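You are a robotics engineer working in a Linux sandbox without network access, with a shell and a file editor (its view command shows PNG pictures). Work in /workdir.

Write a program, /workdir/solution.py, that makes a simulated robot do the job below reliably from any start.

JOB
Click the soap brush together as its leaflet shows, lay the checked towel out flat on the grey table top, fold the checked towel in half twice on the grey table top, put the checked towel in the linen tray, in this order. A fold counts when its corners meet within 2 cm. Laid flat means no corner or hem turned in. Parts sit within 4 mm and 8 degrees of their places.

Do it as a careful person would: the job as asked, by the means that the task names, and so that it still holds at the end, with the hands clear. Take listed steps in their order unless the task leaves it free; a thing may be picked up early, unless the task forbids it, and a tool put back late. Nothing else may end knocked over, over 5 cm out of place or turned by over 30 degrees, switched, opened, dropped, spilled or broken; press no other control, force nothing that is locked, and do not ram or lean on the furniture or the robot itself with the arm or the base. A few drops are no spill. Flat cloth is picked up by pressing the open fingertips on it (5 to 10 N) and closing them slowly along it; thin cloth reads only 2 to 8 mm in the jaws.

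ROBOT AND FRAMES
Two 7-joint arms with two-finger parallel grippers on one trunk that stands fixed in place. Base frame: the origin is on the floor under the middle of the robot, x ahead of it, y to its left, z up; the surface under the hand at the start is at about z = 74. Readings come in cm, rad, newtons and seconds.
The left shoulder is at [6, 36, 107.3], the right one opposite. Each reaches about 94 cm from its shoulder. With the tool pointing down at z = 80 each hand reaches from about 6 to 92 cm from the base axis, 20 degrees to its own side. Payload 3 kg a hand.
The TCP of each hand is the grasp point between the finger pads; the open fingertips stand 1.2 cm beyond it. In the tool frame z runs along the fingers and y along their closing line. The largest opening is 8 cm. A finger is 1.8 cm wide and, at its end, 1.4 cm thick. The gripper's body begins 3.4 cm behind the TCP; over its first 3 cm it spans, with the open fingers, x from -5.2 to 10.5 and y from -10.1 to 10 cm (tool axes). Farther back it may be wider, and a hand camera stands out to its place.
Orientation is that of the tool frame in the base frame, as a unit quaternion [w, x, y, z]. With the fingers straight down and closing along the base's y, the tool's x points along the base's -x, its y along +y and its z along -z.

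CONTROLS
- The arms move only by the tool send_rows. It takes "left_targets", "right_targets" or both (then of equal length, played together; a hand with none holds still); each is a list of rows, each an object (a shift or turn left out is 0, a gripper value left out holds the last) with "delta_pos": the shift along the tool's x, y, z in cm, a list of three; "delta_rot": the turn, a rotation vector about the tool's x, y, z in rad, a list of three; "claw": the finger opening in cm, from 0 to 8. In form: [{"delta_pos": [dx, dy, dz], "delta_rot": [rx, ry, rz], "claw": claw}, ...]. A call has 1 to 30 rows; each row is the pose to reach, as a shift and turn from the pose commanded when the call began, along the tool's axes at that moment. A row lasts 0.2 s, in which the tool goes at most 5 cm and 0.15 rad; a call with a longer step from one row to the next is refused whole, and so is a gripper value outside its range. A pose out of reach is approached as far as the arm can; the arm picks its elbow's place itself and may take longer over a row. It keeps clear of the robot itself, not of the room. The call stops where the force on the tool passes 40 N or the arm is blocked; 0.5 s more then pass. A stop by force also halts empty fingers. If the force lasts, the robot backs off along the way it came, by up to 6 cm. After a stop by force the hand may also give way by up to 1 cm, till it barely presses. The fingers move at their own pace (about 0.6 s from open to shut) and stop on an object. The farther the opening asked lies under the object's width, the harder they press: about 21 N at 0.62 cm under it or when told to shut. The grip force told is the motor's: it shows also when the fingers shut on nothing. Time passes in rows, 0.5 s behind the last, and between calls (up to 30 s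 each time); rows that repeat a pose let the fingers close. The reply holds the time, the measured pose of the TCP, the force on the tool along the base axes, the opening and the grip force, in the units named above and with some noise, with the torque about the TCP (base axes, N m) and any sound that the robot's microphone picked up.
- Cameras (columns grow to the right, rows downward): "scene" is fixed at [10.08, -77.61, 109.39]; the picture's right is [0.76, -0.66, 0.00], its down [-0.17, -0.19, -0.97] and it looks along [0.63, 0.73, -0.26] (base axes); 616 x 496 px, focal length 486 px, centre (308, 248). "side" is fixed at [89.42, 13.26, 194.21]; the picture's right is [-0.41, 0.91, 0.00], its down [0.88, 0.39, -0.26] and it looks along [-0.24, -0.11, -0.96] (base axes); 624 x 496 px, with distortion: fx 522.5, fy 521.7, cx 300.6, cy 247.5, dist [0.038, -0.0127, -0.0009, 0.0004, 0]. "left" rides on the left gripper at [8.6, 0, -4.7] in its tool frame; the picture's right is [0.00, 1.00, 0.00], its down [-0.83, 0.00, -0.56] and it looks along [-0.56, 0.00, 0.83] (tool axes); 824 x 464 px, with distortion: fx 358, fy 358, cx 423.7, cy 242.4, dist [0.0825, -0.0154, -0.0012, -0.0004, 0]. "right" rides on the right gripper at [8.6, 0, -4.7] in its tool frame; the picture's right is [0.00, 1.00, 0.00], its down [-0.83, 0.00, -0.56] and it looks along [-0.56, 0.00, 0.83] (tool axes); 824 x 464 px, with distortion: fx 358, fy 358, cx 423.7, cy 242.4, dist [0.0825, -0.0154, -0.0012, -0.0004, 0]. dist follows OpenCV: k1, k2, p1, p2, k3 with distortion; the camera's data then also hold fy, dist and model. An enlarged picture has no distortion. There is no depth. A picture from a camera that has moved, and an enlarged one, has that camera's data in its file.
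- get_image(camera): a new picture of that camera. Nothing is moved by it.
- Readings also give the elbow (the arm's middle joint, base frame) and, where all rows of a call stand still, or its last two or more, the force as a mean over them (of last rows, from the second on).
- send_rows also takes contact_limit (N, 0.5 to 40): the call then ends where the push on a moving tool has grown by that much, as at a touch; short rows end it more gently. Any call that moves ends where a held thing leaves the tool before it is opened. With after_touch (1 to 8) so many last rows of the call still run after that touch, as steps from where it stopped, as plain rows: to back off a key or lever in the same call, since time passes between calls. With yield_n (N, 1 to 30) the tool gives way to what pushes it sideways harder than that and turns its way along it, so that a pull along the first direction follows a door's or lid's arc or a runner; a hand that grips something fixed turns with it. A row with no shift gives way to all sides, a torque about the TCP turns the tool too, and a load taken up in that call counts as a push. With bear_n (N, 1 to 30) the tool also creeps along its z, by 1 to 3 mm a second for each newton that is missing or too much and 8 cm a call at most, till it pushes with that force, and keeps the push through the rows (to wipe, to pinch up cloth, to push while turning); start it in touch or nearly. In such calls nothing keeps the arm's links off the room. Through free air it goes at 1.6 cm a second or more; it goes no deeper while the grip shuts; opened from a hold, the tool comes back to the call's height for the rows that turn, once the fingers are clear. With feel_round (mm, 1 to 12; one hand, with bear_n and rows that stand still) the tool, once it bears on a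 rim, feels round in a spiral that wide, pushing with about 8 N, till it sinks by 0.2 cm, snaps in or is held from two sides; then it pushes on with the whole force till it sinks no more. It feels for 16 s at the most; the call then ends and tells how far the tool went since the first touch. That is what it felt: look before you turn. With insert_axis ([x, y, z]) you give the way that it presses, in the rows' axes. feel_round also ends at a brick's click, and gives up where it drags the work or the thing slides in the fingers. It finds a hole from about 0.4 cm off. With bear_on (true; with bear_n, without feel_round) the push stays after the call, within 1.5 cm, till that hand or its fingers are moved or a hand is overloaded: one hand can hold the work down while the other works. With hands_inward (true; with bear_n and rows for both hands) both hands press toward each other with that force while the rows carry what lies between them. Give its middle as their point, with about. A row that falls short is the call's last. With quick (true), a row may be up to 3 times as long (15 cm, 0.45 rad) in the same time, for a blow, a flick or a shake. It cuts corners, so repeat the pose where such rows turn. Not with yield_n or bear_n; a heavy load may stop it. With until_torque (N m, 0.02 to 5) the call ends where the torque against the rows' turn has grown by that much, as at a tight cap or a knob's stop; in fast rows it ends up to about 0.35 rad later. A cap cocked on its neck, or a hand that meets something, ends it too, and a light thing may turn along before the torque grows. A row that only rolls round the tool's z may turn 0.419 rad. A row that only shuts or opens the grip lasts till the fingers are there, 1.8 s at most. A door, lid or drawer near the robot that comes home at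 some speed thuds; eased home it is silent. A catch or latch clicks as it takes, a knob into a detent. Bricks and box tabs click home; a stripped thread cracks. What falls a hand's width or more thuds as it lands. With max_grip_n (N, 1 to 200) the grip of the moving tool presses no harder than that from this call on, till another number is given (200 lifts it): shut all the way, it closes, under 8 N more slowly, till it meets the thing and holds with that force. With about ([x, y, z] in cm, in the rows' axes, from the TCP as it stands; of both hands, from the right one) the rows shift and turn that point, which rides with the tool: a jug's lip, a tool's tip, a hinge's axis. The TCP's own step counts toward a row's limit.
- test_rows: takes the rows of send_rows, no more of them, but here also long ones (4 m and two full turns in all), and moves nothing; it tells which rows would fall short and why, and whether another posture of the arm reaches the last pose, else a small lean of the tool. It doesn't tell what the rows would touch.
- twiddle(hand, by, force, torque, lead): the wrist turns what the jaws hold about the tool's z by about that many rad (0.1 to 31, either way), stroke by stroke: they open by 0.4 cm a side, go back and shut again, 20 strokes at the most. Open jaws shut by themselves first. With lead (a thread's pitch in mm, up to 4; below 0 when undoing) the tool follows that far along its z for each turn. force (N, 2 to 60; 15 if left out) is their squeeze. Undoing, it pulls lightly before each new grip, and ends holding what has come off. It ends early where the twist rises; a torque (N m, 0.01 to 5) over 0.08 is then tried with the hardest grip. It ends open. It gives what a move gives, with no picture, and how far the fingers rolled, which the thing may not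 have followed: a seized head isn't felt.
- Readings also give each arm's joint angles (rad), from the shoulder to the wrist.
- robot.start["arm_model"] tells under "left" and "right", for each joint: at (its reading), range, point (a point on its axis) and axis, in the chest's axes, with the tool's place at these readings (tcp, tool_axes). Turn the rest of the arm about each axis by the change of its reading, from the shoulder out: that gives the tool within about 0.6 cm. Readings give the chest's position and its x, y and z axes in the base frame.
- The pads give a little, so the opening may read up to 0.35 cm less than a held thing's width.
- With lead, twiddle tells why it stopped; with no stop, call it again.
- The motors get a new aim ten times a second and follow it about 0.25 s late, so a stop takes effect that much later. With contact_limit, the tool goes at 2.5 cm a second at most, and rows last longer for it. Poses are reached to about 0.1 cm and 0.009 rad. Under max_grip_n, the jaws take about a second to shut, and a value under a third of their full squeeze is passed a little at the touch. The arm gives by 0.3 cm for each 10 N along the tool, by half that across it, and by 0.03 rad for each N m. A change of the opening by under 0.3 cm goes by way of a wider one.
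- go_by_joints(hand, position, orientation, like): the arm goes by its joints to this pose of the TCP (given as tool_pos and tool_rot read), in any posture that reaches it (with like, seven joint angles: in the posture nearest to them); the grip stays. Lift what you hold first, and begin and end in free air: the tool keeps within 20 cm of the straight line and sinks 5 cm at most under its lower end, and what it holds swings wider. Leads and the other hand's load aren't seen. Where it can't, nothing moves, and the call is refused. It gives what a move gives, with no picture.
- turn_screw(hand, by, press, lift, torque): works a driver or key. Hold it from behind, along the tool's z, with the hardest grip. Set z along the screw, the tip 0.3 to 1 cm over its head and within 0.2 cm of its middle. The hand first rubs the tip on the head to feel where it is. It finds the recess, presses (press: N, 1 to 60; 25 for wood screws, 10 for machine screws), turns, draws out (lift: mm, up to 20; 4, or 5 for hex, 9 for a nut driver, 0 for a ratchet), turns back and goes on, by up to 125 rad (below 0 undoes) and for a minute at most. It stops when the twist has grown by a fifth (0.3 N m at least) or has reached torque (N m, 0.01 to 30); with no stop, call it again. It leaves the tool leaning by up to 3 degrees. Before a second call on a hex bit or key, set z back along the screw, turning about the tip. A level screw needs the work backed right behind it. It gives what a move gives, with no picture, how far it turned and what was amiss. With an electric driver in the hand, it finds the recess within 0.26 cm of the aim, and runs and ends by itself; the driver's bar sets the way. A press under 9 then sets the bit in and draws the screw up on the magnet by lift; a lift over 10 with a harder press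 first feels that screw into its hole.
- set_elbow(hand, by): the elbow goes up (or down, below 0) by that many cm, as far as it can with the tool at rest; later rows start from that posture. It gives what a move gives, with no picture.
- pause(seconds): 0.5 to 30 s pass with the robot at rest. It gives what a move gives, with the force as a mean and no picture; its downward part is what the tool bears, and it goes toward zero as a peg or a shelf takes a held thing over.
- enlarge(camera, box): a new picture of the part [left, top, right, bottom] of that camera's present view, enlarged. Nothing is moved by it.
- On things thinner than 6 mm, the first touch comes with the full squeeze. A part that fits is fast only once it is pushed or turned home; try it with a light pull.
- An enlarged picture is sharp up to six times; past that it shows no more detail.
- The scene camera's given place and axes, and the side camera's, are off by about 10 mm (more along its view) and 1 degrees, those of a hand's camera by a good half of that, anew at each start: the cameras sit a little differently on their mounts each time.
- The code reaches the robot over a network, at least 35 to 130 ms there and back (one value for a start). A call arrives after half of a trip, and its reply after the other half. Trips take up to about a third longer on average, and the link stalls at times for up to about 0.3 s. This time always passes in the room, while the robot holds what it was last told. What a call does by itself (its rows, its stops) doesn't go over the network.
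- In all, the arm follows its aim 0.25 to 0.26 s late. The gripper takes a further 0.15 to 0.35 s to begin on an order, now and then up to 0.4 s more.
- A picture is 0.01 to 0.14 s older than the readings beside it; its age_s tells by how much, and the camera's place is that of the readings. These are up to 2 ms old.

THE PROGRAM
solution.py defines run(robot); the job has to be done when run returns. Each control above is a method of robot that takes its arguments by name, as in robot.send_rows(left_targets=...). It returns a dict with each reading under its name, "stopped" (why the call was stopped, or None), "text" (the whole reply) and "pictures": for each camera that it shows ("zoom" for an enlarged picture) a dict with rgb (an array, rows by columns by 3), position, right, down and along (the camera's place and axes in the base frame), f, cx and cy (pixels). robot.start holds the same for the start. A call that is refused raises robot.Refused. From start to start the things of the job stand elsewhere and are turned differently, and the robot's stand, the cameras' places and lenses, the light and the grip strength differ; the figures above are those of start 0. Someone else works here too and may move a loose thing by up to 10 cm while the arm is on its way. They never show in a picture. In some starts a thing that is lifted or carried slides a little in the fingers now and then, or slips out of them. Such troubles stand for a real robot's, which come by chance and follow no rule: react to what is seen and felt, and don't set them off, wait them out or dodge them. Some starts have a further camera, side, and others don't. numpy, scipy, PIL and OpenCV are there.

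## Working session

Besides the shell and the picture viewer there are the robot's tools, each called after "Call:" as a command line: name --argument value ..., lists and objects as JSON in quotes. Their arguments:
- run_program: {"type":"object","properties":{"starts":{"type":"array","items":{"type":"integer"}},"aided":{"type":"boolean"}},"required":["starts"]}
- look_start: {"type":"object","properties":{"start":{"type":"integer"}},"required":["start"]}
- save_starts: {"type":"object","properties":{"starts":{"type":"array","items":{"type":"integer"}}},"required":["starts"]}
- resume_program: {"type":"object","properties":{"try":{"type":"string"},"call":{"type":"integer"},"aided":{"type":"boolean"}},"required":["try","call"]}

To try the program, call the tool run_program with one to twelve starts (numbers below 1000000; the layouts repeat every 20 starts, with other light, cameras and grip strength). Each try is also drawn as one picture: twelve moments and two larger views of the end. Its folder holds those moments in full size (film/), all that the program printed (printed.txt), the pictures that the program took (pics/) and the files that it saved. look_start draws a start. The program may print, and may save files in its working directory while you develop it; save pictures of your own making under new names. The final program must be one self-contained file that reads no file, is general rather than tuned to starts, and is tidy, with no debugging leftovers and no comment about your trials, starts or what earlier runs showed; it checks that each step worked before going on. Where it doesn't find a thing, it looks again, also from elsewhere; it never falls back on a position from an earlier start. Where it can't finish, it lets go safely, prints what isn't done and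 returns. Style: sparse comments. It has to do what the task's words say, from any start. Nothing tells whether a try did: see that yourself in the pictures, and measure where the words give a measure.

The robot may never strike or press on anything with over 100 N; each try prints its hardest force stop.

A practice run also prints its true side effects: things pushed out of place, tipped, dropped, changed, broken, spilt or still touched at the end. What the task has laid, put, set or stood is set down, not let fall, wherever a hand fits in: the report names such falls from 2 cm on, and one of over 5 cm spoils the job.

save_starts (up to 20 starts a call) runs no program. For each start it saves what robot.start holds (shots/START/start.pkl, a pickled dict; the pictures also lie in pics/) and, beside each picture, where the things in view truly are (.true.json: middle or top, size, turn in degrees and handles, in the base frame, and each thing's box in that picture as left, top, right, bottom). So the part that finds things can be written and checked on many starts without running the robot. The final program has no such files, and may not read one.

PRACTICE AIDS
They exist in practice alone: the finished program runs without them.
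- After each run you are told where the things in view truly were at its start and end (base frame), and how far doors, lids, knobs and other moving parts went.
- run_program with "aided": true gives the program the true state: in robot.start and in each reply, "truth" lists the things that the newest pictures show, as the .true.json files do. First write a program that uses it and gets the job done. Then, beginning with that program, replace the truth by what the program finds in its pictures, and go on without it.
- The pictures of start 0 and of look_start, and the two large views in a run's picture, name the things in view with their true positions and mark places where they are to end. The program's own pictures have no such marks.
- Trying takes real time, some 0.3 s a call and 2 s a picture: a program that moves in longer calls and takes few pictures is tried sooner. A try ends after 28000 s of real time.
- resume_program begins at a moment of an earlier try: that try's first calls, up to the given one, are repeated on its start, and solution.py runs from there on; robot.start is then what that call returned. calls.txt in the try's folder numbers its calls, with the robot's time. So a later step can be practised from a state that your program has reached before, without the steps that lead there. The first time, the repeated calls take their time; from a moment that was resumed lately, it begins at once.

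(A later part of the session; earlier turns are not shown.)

```bash
cd /workdir && sed -n 420,500p src/g_towel.py; cat src/c_site.py src/e_cloth.py; cat full.py; cat dev.py
```

```text
            push = -left_of(nose)
            place = middle + 5.8 * nose - (width / 2 + 0.9) * push
            stance = self.stance(hand, place - 1.2 * push, bearing(push), False, 8.0, share * angle)
            arms.go("right", self.aside("right"))
            self.touch({hand: stance}, 2, 2.5)
            height, rotation = arms.pos(hand)[2], arms.rot(hand)
            arms.send({hand: [(at(pivot + frame(a) @ (place - pivot), height), turn(a * UP) @ rotation, None)
                              for a in np.linspace(0, share * angle, 14)]}, bear_n=2)
            arms.go(hand, arms.pos(hand) + at(-1.5 * frame(share * angle) @ push, 0.3), speed=8)
            DEBUG_PRINT("pivot", ((pivot - middle) @ frame(bearing(-push))).round(1))
            pack = Sheet(self.find(goal + [2, 0]).outline)
            nose = pack.left * np.sign(pack.left @ nose)
            middle = pack.middle + (length - pack.lengths.mean()) / 2 * nose
            DEBUG_PRINT("swung", round(math.degrees(bearing(nose)) % 360), (middle - goal).round(1))
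        return middle + length / 2 * nose

    def take_jutting(self, hand, place):
        """Slips the lower finger under the cloth that juts over the table's edge, raises it and shuts the other on it."""
        def pose(ahead, height, tilt, opening=8.0):
            rotation = turn([0, -tilt, 0]) @ down(math.pi / 2)
            finger = np.array([self.site.front + ahead, place[1], TABLE + height])
            return finger - opening / 2 * rotation[:, 1] - TIP * rotation[:, 2], rotation

        self.carry(*({hand: pose(*p)} for p in ((-6, 9, 0), (-6.5, 3, 0), (-6.2, -2.7, 0.55))), claw={hand: 8})
        DEBUG["pic"]()
        self.carry(*({hand: pose(*p, 0.66)} for p in ((-4.6, -3.8), (-2.8, -3.6))), speed=8)
        DEBUG["pic"]()
        self.carry(*({hand: pose(*p, 0.66)} for p in ((-1.9, -1.5), (-1.7, 0.7))), speed=8)
        DEBUG["pic"]()
        self.arms.send({hand: [(*pose(-1.5, 0.8, 0.66, w), w) for w in np.linspace(7.5, 0, 13)]}, max_grip_n=16)
        self.take_hold({hand: (*self.arms.pose(hand), math.pi / 2)}, FOUR_PLIES)
        DEBUG["pic"]()

    def put_in_tray(self, pack):
        """Takes the folded towel by its short crease, lets it hang before the table and draws it in over the tray's rim."""
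        hand, (middle, angle) = "right", self.site.tray
        crease = self.swing(pack)
        DEBUG["watch"](crease)
        self.take_jutting(hand, crease)
        self.carry(*({hand: self.holding(hand, crease + [run, 0], height, 0)}
                     for run, height in ((5, 6), (14, 18), (18, 27))), speed=15)
        brink = (self.site.front - middle[0]) / math.cos(angle)
        legs = [{hand: self.holding(hand, middle + run * heading(angle), height, angle, ("tray",))}
                for run, height in ((brink - 9, 27), (brink - 9, 7), (-15, 7), (-5, 6), (5, 4.5), (9.7, 2.6))]
        self.carry(legs[0], speed=15, hold=4)
        self.carry(*legs[1:], speed=12)
        self.release([hand], 5.0)

    def sight_tray(self):
        middle = self.site.tray[0]
        self.stand_over(middle)
        self.site.tray = find_tray([self.site.screen(self.eyes.look("right"))], middle, (34, 34)) or self.site.tray

    def stow(self):
        """Looks at the towel after every step, and does next what its shape calls for."""
        stage, expected = -1, self.spot(0, -8)
        for _ in range(ROUNDS):
            cloth, before = self.find(expected), stage
            sheet = Sheet(cloth.outline)
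            stage = next((k for k, shape in enumerate(SHAPES[:stage + 2]) if self.misses < 5 and sheet.fits(*shape)), -1)
            stage = DEBUG_STAGE(stage, sheet, self)
            if stage == 2 and all(self.floor(corner, 0.3) for corner in sheet.corners):
                return
            try:
                if stage >= 0:
                    (self.fold_lengthwise, self.fold_across, self.put_in_tray)[stage](sheet)
                else:
                    self.spread(cloth, sheet, before >= 0)
                self.misses, expected = 0, self.site.tray[0] if stage == 2 else self.room
            except Lost as e:
                DEBUG_PRINT("LOST", e)
                self.let_go()
                self.misses, expected = self.misses + 1, self.room
        raise Failed("the towel does not come to lie as it should")


TRAY_HALF, TRAY_RIM, TRAY_FLOOR = np.array([15.25, 11.25]), 2.8, 0.6
REST_HALF, REST_HEIGHT = np.array([3.7, 2.2]), 0.7
LEAFLET_HALF, LEAFLET_HEIGHT, LEAFLET_LEAN = 21.0, 26.5, math.radians(30)
HAND_BODY = np.vstack([lattice((-3.2, 0, 3.2), np.linspace(-10.1, 10.1, 7), (-3.4, -10)),
                       lattice((-5.2,), (-4, 0, 4), (-4, -9)),
                       lattice((7, 10.5), (-1.6, 1.6), (-3.4, -8)),
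                       lattice((-5, 5), (-5, 5), (-15, -22))])


def box_gap(excess):
    """The distance from a box, given how far a point lies beyond each pair of its faces."""
    return np.linalg.norm(np.maximum(excess, 0), axis=-1) + np.minimum(excess.max(-1), 0)


class Site:
    """The table and what stands on it. Boxes are (middle, bearing), posts are (middle, radius, height)."""

    def __init__(self, front, left, tray, leaflet):
        self.front, self.left, self.tray, self.leaflet = front, left, tray, leaflet
        self.rest = None
        self.posts = {}

    def on_table(self, xy):
        return (xy[..., 0] > self.front - 0.6) & (xy[..., 1] < self.left + 0.6)

    def gaps(self, points, but=()):
        """Each point's distance from the nearest thing on the table."""
        xy, height = points[..., :2], points[..., 2:] - TABLE
        excess = [np.concatenate([np.linalg.norm(xy - place, axis=-1, keepdims=True) - radius, height - top], -1)
                  for name, (place, radius, top) in self.posts.items() if name not in but]
        for name, box, half, top in (("tray", self.tray, TRAY_HALF, TRAY_RIM), ("rest", self.rest, REST_HALF, REST_HEIGHT)):
            if box and name not in but:
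                excess.append(np.concatenate([np.abs((xy - box[0]) @ frame(box[1])) - half, height - top], -1))
        local = (xy - self.leaflet[0]) @ frame(self.leaflet[1])
        face = height * math.sin(LEAFLET_LEAN) - local[..., :1] * math.cos(LEAFLET_LEAN)
        excess.append(np.concatenate([face, np.abs(local[..., 1:]) - LEAFLET_HALF, height - LEAFLET_HEIGHT], -1))
        return np.min([box_gap(e) for e in excess], axis=0)

    def room_for(self, position, rotation, opening, but=()):
        """The hand's distance from the things on the table, and that of its body from the table."""
        fingers = np.vstack([lattice((-0.9, 0.9), (-opening / 2 - 1.4, 0, opening / 2 + 1.4), (TIP,)),
                             lattice((-1, 1), (-opening / 2 - 2.8, opening / 2 + 2.8), (-2,))])
        body = HAND_BODY @ rotation.T + position
        return min(self.gaps(np.vstack([body, fingers @ rotation.T + position]), but).min(), body[:, 2].min() - TABLE)

    def screen(self, view):
        """Hides the leaflet and the posts in a view."""
        for place, radius, top in self.posts.values():
            view.hide(at(place, TABLE) + np.vstack([circle(radius + 0.6, 0), circle(min(radius, 2.7) + 0.6, top)]))
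        back = LEAFLET_HEIGHT * math.tan(LEAFLET_LEAN)
        view.hide(np.array([at(self.leaflet[0] + frame(self.leaflet[1]) @ [x, side * (LEAFLET_HALF + 0.7)], TABLE + z)
                            for x, z in ((-0.5, 0), (20, 0), (back - 0.5, LEAFLET_HEIGHT + 0.7)) for side in (-1, 1)]))
        return view


LONG, SHORT = 47.0, 33.0
# Flat, folded once and folded twice: the range of lengths, the range of widths and the least area.
SHAPES = (((44.8, 48.5), (31.7, 34.2), 0.978 * LONG * SHORT),
          ((45.0, 48.8), (15.0, 17.5), 0.48 * LONG * SHORT),
          ((21.5, 24.6), (15.5, 17.8), 0.23 * LONG * SHORT))
NIPS = ((False, 2.4, 4.5), (True, 3.1, 3.6), (False, 3.2, 6.0), (True, 4.5, 5.5))
EMPTY, ANY_PLIES, DOUBLE_RIDGE, FOUR_PLIES = 0.07, (0.11, 1.7), (0.34, 0.6), (0.25, 0.7)
BITES = (4.5, 5.3, 3.9, 4.9, 5.8)
SHARP, JUT = 1.15, 3.9
ROUNDS = 120


class Corner:
    """A convex point of the towel's outline."""

    def __init__(self, place, inward, flaw):
        self.place, self.inward, self.flaw = place, inward, flaw


def cloth_layers(rgb, seen, cell):
    """The masks of the green stripes in a picture and of the whole checked cloth."""
    light, green, warm = tones(rgb)
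    if not seen.any():
        return seen, seen
    plain = seen & (np.abs(warm - np.median(warm[seen & (np.abs(warm) < 0.45)])) < 0.15)
    green = green - np.percentile(green[plain], 20)
    warm = warm - np.median(warm[plain])
    stripes = opened(seen & (green > 0.045) & (warm < 0.2) & (warm > -0.15 - 1.5 * green), 1)
    away = clearance(stripes) * cell
    table = plain & (away > 3.0)
    for _ in range(3):
        lift = light - spread_over(light, table, 3 / cell)
        table &= lift > -0.06
    even = np.hypot(*np.gradient(blur(light, 1.2))) < 0.016
    table = ndimage.binary_propagation(table & even, mask=even)
    white = plain & (away < 3.0) & (lift > 0.1) & ~table
    white &= light - spread_over(light, white & closed(stripes, 1.5 / cell), 2 / cell) > -1.2 * lift
    white = opened(white, 1)
    white &= ndimage.binary_propagation(stripes, mask=white | (away < 0.35))
    pieces = blobs(closed(stripes | white, 1.5 / cell))
    if not pieces:
        return stripes, np.zeros_like(seen)
    return stripes, ndimage.binary_fill_holes(max(pieces, key=lambda m: (m & stripes).sum()))


class Cloth:
    """The towel as it shows in a plan of the table."""

    def __init__(self, plan):
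        self.plan = plan
        self.stripes, self.mask = cloth_layers(plan.rgb, plan.seen, plan.cell)
        self.area = self.mask.sum() * plan.cell ** 2
        self.outline = np.zeros((0, 2))
        if self.area > 20:
            contours, _ = cv2.findContours(self.mask.astype(np.uint8), cv2.RETR_EXTERNAL, cv2.CHAIN_APPROX_NONE)
            ring = ndimage.gaussian_filter1d(plan.place(max(contours, key=len)[:, 0]), 1.5, axis=0, mode="wrap")
            run = lengths_along(ring)
            self.outline = resampled(ring, run, np.arange(0, run[-1], 0.1))
            self.middle = plan.xy[self.mask].mean(0)

    def weave(self, place):
        """The bearing of the stripes about a place, up to a quarter turn."""
        dx, dy = np.gradient(tones(self.plan.rgb, 2.0)[1])
        slope = (dx + 1j * dy)[(np.linalg.norm(self.plan.xy - place, axis=-1) < 4.5) & (clearance(~self.mask) > 5)]
        return np.angle((slope ** 4 / (np.abs(slope) ** 2 + 1e-12)).sum()) / 4 % (math.pi / 2)

    def corners(self):
        """The outline's points; the flaw tells how far each is from a square corner with straight sides."""
        ring = self.outline
        if len(ring) < 150:
            return []
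        sides = {n: [np.arctan2(*(np.roll(ring, s * n, 0) - ring).T[::-1]) for s in (1, -1)] for n in (12, 25, 45)}
        angle = {n: (a - b) % (2 * math.pi) for n, (a, b) in sides.items()}
        hidden = self.plan.sample(clearance(~np.pad(self.plan.seen[1:-1, 1:-1], 1)), ring) * self.plan.cell < 1.0
        found = []
        for i in np.flatnonzero((angle[25] == ndimage.minimum_filter1d(angle[25], 35, mode="wrap"))
                                & (angle[25] < 2.5) & ~hidden):
            bent = sum(abs(wrap(sides[12][k][i] - sides[45][k][i])) for k in (0, 1))
            found.append(Corner(ring[i], heading(sides[45][1][i] + angle[45][i] / 2),
                                abs(angle[25][i] - 1.65) + 0.7 * bent))
        return found


class Sheet:
    """The quadrilateral that fits an outline: corners near left, far left, far right, near right."""

    def __init__(self, outline):
        box = cv2.boxPoints(cv2.minAreaRect(outline.astype(np.float32))).astype(float)
        along = unit(max(box[1] - box[0], box[2] - box[1], key=np.linalg.norm))
        axes = frame(wrap(bearing(along) - math.pi / 2, math.pi))
        box = np.array([box[np.argmax(box @ axes @ signs)] for signs in ((-1, 1), (1, 1), (1, -1), (-1, -1))])
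        self.corners = np.array([self.corner(outline, box[i], box[i - 1], box[i - 3]) for i in range(4)])
        a, b, c, d = self.corners
        self.middle = self.corners.mean(0)
        self.left = unit(a + b - c - d)
        self.ahead = -left_of(self.left)
        self.lengths, self.widths = np.array([dist(a, d), dist(b, c)]), np.array([dist(a, b), dist(d, c)])
        self.area = cv2.contourArea(outline.astype(np.float32))
        ring = self.corners.astype(np.float32)
        self.ragged = max(abs(cv2.pointPolygonTest(ring, tuple(map(float, p)), True)) for p in outline[::3])
        self.blunt = np.array([np.linalg.norm(outline - p, axis=1).min() for p in self.corners])

    def fits(self, lengths, widths, area):
        """Whether it is a neat oblong of such a size."""
        return (all(lengths[0] < v < lengths[1] for v in self.lengths) and all(widths[0] < v < widths[1] for v in self.widths)
                and self.area > area and self.ragged < 1.5 and self.blunt.max() < SHARP)

    @staticmethod
    def corner(outline, place, *neighbours):
        """Where the two edges that run into a corner of the bounding box meet."""
        axes = np.array([unit(n - place) for n in neighbours])
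        local = (outline - place) @ axes.T
        inset = np.zeros(2)
        for k in (0, 1):
            edge = local[(local[:, 1 - k] > 2.5) & (local[:, 1 - k] < 8) & (local[:, k] < 2.5), k]
            inset[k] = np.median(edge) if len(edge) else 0.0
        return place + inset @ axes
exec(open('/workdir/dev.py').read())
@guarded
def run(robot):
    SHOW.clear(); R,A,E,S,V=begin(robot); B=Brush(A,E,S); T=Towel(A,E,S)
    B.assemble(V,T.spot(0,LONG/2)); save_site(S); print('RES calls',R.n); SHOW.add('towel')
    T.sight_tray(); T.choose_room(); print('RES room',T.room.round())
    T.stow(); print('RES DONE')
import sys,glob,time,pickle,json
for _f in sorted(glob.glob('/workdir/src/*.py')):
    exec(compile(open(_f).read(),_f,'exec'))
np.set_printoptions(precision=2,suppress=True,linewidth=200)
T0=time.time()
def truth(r):
    return {t['name']:t for t in r.get('truth',[])}
def log(A,tag,hands=HANDS):
    r=A.last
    extra=[l for l in r['text'].split('\n') if not l.startswith(('left_','right_','chest','time','left joints','right joints'))]
    print(f"[{time.time()-T0:.0f}|{r['time']}] {tag}", *(f"{h[0]}:{r[h+'_tool_pos']} w{r[h+'_gripper_width']} g{r[h+'_grip_force']} F{A.force(h)}" for h in hands), [e[:150] for e in extra] or '')
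def pj(c,p):
    d=np.array(p)-c['position']; z=d@c['along']
    return c['cx']+c['f']*(d@c['right'])/z, c['cy']+c['f']*(d@c['down'])/z, z
def zoom(robot,cam,p,half,c=None):
    c=c or robot.get_image(camera=cam)['pictures'][cam]
    u,v,z=pj(c,p); h=half*c['f']/z
    H,W=c['rgb'].shape[:2]
    return robot.enlarge(camera=cam,box=[int(max(0,u-h)),int(max(0,v-h)),int(min(W,u+h)),int(min(H,v+h))])
import builtins,os
_LOG=open('log.txt','a',buffering=1) if '/runs/' in os.getcwd() else sys.stdout
def print(*a,**k): builtins.print(*a,file=_LOG,**k)
def tw(r):
    t=truth(r).get('checked towel')
    return t and (t['own_corners'],t['lies_open'])
def loadpic(f):
    d=json.load(open(f[:-4]+'.json')); d['rgb']=cv2.imread(f)[:,:,::-1].copy(); return d

CAM=np.array([8.6,0,-4.7]); ALONG=np.array([-0.563,0,0.826])
def viewpose(target,d,yaw,pitch,roll=0):
    R=turn([roll,0,0])@down(yaw,pitch)
    return (np.array(target)-d*(R@ALONG)-R@CAM,R)
_N=[0]
def snap(A,h,tag,box=None,mount=None):
    r=A.robot.get_image(camera=h) if box is None else A.robot.enlarge(camera=h,box=box)
    p=r['pictures'][h if box is None else 'zoom']; _N[0]+=1
    os.makedirs('d',exist_ok=True); n=f'd/{_N[0]:03d}_{tag}_{h}'
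    cv2.imwrite(n+'.png',p['rgb'][:,:,::-1])
    d={k:(v.tolist() if hasattr(v,'tolist') else v) for k,v in p.items() if k!='rgb'}
    d['last']={k:v for k,v in A.last.items() if k.startswith(('left_','right_'))}; d['truth']=r.get('truth')
    json.dump(d,open(n+'.json','w'))
    TR.update(truth(r))
    return View(p,mount)
TR={}

class Spy:
    """wraps robot: logs every call, saves pictures with truth"""
    def __init__(s,robot): s.r=robot; s.start=robot.start; s.Refused=robot.Refused; s.last=robot.start; s.n=0; TR.update(truth(robot.start))
    def __getattr__(s,name):
        f=getattr(s.r,name)
        def call(**k):
            import inspect
            s.n+=1; r=f(**k); TR.update(truth(r))
            who=[fr.function for fr in inspect.stack(0)[1:7] if fr.function not in('send','move','go','grip','carry','look','run','<module>','_run_code','_run_module_as_main','wrapped','g')][:2]
            if 'left_tool_pos' in r:
                s.last=r
                hs=[h for h in HANDS if h+'_targets' in k] or HANDS
                extra=[l[:110] for l in r['text'].split('\n') if not l.startswith(('left_','right_','chest','time','left joints','right joints'))]
                extra=['touch' if 'as much as was asked' in e else e for e in extra]
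                print(f"{s.n} [{time.time()-T0:.0f}|{r['time']}] {'<'.join(who)}", *(f"{h[0]}:{np.round(r[h+'_tool_pos'],1).tolist()} w{r[h+'_gripper_width']} g{r[h+'_grip_force']:.0f} F{np.round(r[h+'_contact_force']).astype(int).tolist()}".replace(', ',',') for h in hs), *extra)
            for cam,p in r.get('pictures',{}).items():
                os.makedirs('d',exist_ok=True); n=f"d/{s.n:03d}_{('rep' if who[0]=='own' else who[-1]) if who else 'run'}_{k['camera']}"
                cv2.imwrite(n+'.png',p['rgb'][:,:,::-1])
                d={a:(v.tolist() if hasattr(v,'tolist') else v) for a,v in p.items() if a!='rgb'}
                d['last']={a:v for a,v in s.last.items() if a.startswith(('left_','right_'))}; d['truth']=r.get('truth')
                json.dump(d,open(n+'.json','w')); CUR[0]=n
                if tw(r) and 'towel' in SHOW and tw(r)!=CUR[1]: print('     truth',str(tw(r)).replace(', ',',')); CUR[1]=tw(r)
            return r
        return call
CUR=['d/000',None]; SHOW={'towel'}
def drawcloth(c):
    im=c.plan.rgb[:,:,::-1].copy(); im[~c.plan.seen]//=2
    for p in c.plan.pixel(c.outline[::4]): cv2.circle(im,tuple(np.int32(p).tolist()),0,(255,0,255),-1)
    for k in c.corners():
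        a,b=(tuple(np.int32(c.plan.pixel(p)).tolist()) for p in (k.place,k.place+3*k.inward))
        cv2.line(im,a,b,(0,0,255),1); cv2.putText(im,f'{k.flaw:.1f}',a,0,0.5,(255,0,0),2)
    return im
def hook():
    ci=Cloth.__init__
    def wrapped(self,plan,*a,**k):
        ci(self,plan,*a,**k); im=drawcloth(self)
        if len(self.outline)>100:
            h=Sheet(self.outline); print(f'     sheet mid {h.middle} L{h.lengths} W{h.widths} rag {h.ragged:.1f} blunt {h.blunt.round(1)} area {self.area:.0f}')
        if 'checked towel' in TR:
            for i,p in enumerate(TR['checked towel']['own_corners']):
                q=tuple(np.int32(plan.pixel(plan.view.slide(p,plan.z))).tolist()); cv2.circle(im,q,5,(0,255,255),1); cv2.putText(im,str(i),(q[0]-16,q[1]+14),0,0.5,(0,255,255),2)
        cv2.imwrite(CUR[0]+'_plan.jpg',im)
        np.savez_compressed(CUR[0]+'_plan.npz',rgb=plan.rgb,seen=plan.seen,origin=plan.origin,cell=plan.cell,z=plan.z,eye=plan.view.eye)
    Cloth.__init__=wrapped
def TrueSite():
    tb=TR['grey table top']['top']; t=TR['linen tray']; tray=(np.array(t.get('top',t.get('centre'))[:2]),math.radians(t['yaw']+90))
    t=TR['soap brush leaflet']; a=math.radians(t['yaw']+90)
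    s=Site(tb[0]-30.75,tb[1]+48,tray,(np.array(t['centre'][:2])-9.9*heading(a),a))
    t=TR['ring rest']; s.rest=(np.array(t['centre'][:2]),math.radians(t['yaw']+90))
    for n,t in TR.items():
        if n in('brush dish','bristle head','soap chamber','push top'): s.posts[n]=(np.array(t['centre'][:2]),max(t['size'][:2])/2,t['foot_top_z'][1]-74)
    return s
def xcal(A,E):
    V=[E.look(h) for h in HANDS]
    A.move({h:at(A.pos(h),108) for h in HANDS})
    for x,y,d,yaw,pitch,roll in [(78,12,60,0.3,0.3,0),(68,0,50,0.9,0.0,0.15),(64,0,50,-0.3,-0.45,0.55),(58,18,50,-0.6,-0.8,0.15),(52,26,56,0,-0.55,0),(70,22,62,0,-0.35,0)]:
        A.move({h:viewpose([x,SIDE[h]*y,74],d,-SIDE[h]*yaw,pitch,-SIDE[h]*roll) for h in HANDS},hold=1)
        V+=[E.look(h) for h in HANDS]
    E.mounts,P=fit_mounts(V,HANDS*7); print('mounts',E.mounts); pickle.dump(E.mounts,open(f'/workdir/cache/m{NUM}.pkl','wb'))
def sidepic(robot,p,half=28):
    return zoom(robot,'scene',p,half,robot.r.get_image(camera='scene')['pictures']['scene'])

import re,traceback
sys.path.insert(0,'/workdir')
NUM=int((re.findall(r'start(\d+)',os.getcwd()) or [0])[-1])
def prime(robot,cal=True):
    """works both from a start and from a resumed moment"""
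    import lay
    TR.update(lay.layout(NUM)); TR.update(json.load(open('/workdir/cache/leaf.json')).get(str(NUM%20),{}))
    hook(); R=Spy(robot)
    if 'arm_model' not in robot.start or 'left' not in robot.start.get('pictures',{}) or 'right' not in robot.start.get('pictures',{}):
        st=dict(R.pause(seconds=0.5)); st['arm_model']=pickle.load(open(f'/workdir/shots/{NUM%20}/start.pkl','rb'))['arm_model']
        st['pictures']={h:R.get_image(camera=h)['pictures'][h] for h in HANDS}; R.start=st
    A=Arms(R); E=Eyes(R,A); f=f'/workdir/cache/m{NUM}.pkl'
    if os.path.exists(f): E.mounts=pickle.load(open(f,'rb'))
    elif cal: xcal(A,E)
    return R,A,E
def guarded(f):
    def run(robot):
        global T0; T0=time.time()
        try: f(robot)
        except Exception: print(traceback.format_exc()[-900:])
    return run
def clear_parts(A):
    """dev: shove everything that is in the towel's way to the left edge"""
    S=TrueSite(); lim=S.tray[0][1]+13+48
    for name,z,w in (('push top',1.5,6),('soap chamber',2.6,8),('bristle head',4.2,6),('brush dish',2.3,4)):
        p,r,top=S.posts[name]
        if p[1]-r>lim+3: continue
        c=lattice(S.front+np.arange(5,34),S.left-np.arange(r+0.5,14),(74,)); ok=S.gaps(c,(name,))>r+1.5
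        to=c[np.argmax(c[:,1]-100*~ok-0.01*abs(c[:,0]-p[0]))][:2]; off=np.array([-3.7*(r>4),0])
        rot=A.leaned('left',at(max(p,to,key=lambda q:q[0])+off,74+z+8),down(-1.57))[1]
        A.go('left',(at(p+off,86),rot),at(p+off,74+z),claw=w); A.grip(['left'],0,max_grip_n=25)
        A.go('left',at(p+off,80+z),at(to+off,80+z),at(to+off,74+z)); A.grip(['left'],min(w,A.width('left')+1.5)); A.go('left',at(to+off,86))
        TR[name]['centre'][:2]=to.tolist(); S.posts[name]=(to,r,top)
def own(R):
    R.get_image(camera='scene'); return np.array(TR['checked towel']['own_corners'])
def variant():
    n=int(open('/workdir/cache/n').read()); open('/workdir/cache/n','w').write(str(n+1)); print('VARIANT',n); return n
def spread():
    C=np.array(TR['checked towel']['own_corners'])[:,:2]
    return f"01 {C[1]-C[0]} 32 {C[2]-C[3]} 30 {C[0]-C[3]} 21 {C[1]-C[2]} max {max(dist(a,b) for a in C for b in C):.1f}"
def traced(obj,*names):
    for n in names:
        def g(*a,f=getattr(obj,n),n=n,**k):
            v=f(*a,**k); print('   ',n,'->',v); return v
        setattr(obj,n,g)
DEBUG={}
def loadview(f,mounts=None):
    d=loadpic(f); d={k:(np.array(v) if isinstance(v,list) and k!='truth' else v) for k,v in d.items()}
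    L=d['last']; hand=min(HANDS,key=lambda h:dist(L[h+'_tool_pos'],d['position']))
    class FA(Arms):
        def __init__(s): s.last=L
    class FR:
        def get_image(s,camera): return {'pictures':{camera:d}}
    E=Eyes.__new__(Eyes); E.arms=FA(); E.robot=FR(); E.mounts=mounts or {h:np.zeros(6) for h in HANDS}
    v=E.look(hand); v.hand=hand; v.truth={t['name']:t for t in d['truth'] or []}; v.arms=E.arms; return v
def surveyed(n):
    d=f"/workdir/runs/0{22 if n<10 else 23}_start{n}"; fs=sorted(glob.glob(d+'/d/*xcal*.png'))
    V=[loadview(f) for f in fs]; c=f'/workdir/cache/sv{n}.pkl'
    if not os.path.exists(c): pickle.dump(fit_mounts(V,[v.hand for v in V]),open(c,'wb'))
    M,P=pickle.load(open(c,'rb')); import lay; T=lay.layout(n); T.update(json.load(open('/workdir/cache/leaf.json')).get(str(n),{}))
    for v in V: v.remount(M[v.hand]); T.update(v.truth)
    return V,M,P,T
def DEBUG_PRINT(*a): print('   >',*(round(float(v),2) if isinstance(v,(float,np.floating)) else v for v in a))
def brush_truth(R):
    for c in('left','scene'): R.get_image(camera=c)
    d=np.array(TR['brush dish']['centre']); ok=True; out=[]
    for n,z in(('bristle head',76.95),('brush seal',77.9),('soap chamber',80.4),('push top',82.95)):
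        e=np.array(TR[n]['centre'])-at(d,z); ok&=np.linalg.norm(e)<0.33 and min(TR[n]['tilt'],180-TR[n]['tilt'])<5; out.append(f"{e.round(2).tolist()}/{TR[n]['tilt']}")
    print('RES brush',ok,d,*out)
def begin(robot):
    import lay
    TR.update(lay.layout(NUM)); hook(); R=Spy(robot); A=Arms(R); E=Eyes(R,A); S,V=survey(A,E)
    pickle.dump(E.mounts,open(f'/workdir/cache/m{NUM}.pkl','wb')); return R,A,E,S,V
def save_site(S):
    pickle.dump(dict(front=S.front,left=S.left,tray=S.tray,leaflet=S.leaflet,rest=S.rest,dish=S.posts.get(DISH)),open(f'/workdir/cache/site{NUM}.pkl','wb'))
def load_site():
    d=pickle.load(open(f'/workdir/cache/site{NUM}.pkl','rb')); S=Site(d['front'],d['left'],d['tray'],d['leaflet']); S.rest=d['rest']; S.posts={DISH:d['dish']}; return S
def DEBUG_STAGE(stage,h,T):
    t=TR.get('checked towel'); out=''
    if t:
        C=np.array(t['own_corners']); out=f"open {t['lies_open']}"; m=max(dist(a,b) for a in C for b in C)
        if m<7: out+=f" SPREAD {m:.1f} {((C[:,:2]-C[:,:2].mean(0))@h.left).round(1)}"
        elif dist(C[0],C[1])+dist(C[2],C[3])<12: out+=f" PAIRS {(C[1]-C[0])[:2].round(1)} {(C[2]-C[3])[:2].round(1)}"
    neat=f"mid{(h.middle-T.room).round(0)} L{h.lengths.round(1)} W{h.widths.round(1)} r{h.ragged:.1f} b{h.blunt.max():.1f} a{h.area/47/33:.3f}" if h.ragged<3.5 and h.blunt.max()<4.5 else ''
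    print(f"STAGE {stage} @{CUR[0][2:].split('_')[0]} {neat} {out}")
    if time.time()-T0>DEBUG.get('limit',1e9): raise Failed('time is up')
    return -1 if stage==2 and DEBUG.get('loop') else stage
import random
random.seed(NUM)
DEBUG['coin']=lambda: True
def _fold():
    v=random.choice(DEBUG.get('folds',[(-0.7,5,3.5,0.6)])); DEBUG_PRINT('fold',*v); return v
DEBUG['fold']=_fold
DEBUG['pic']=lambda:None; DEBUG['watch']=lambda p:None
def watching(T):
    A=T.arms; P=[0]
    def watch(p): P[0]=at(p,74); A.go('left',A.leaned('left',np.array([T.site.front-3,p[1]+32,84]),down(-1.57,0.72)),claw=8)
    DEBUG['watch']=watch; DEBUG['pic']=lambda:T.eyes.look('left',P[0]+lattice((-5,7),(-3,3),(-4,4)))
```

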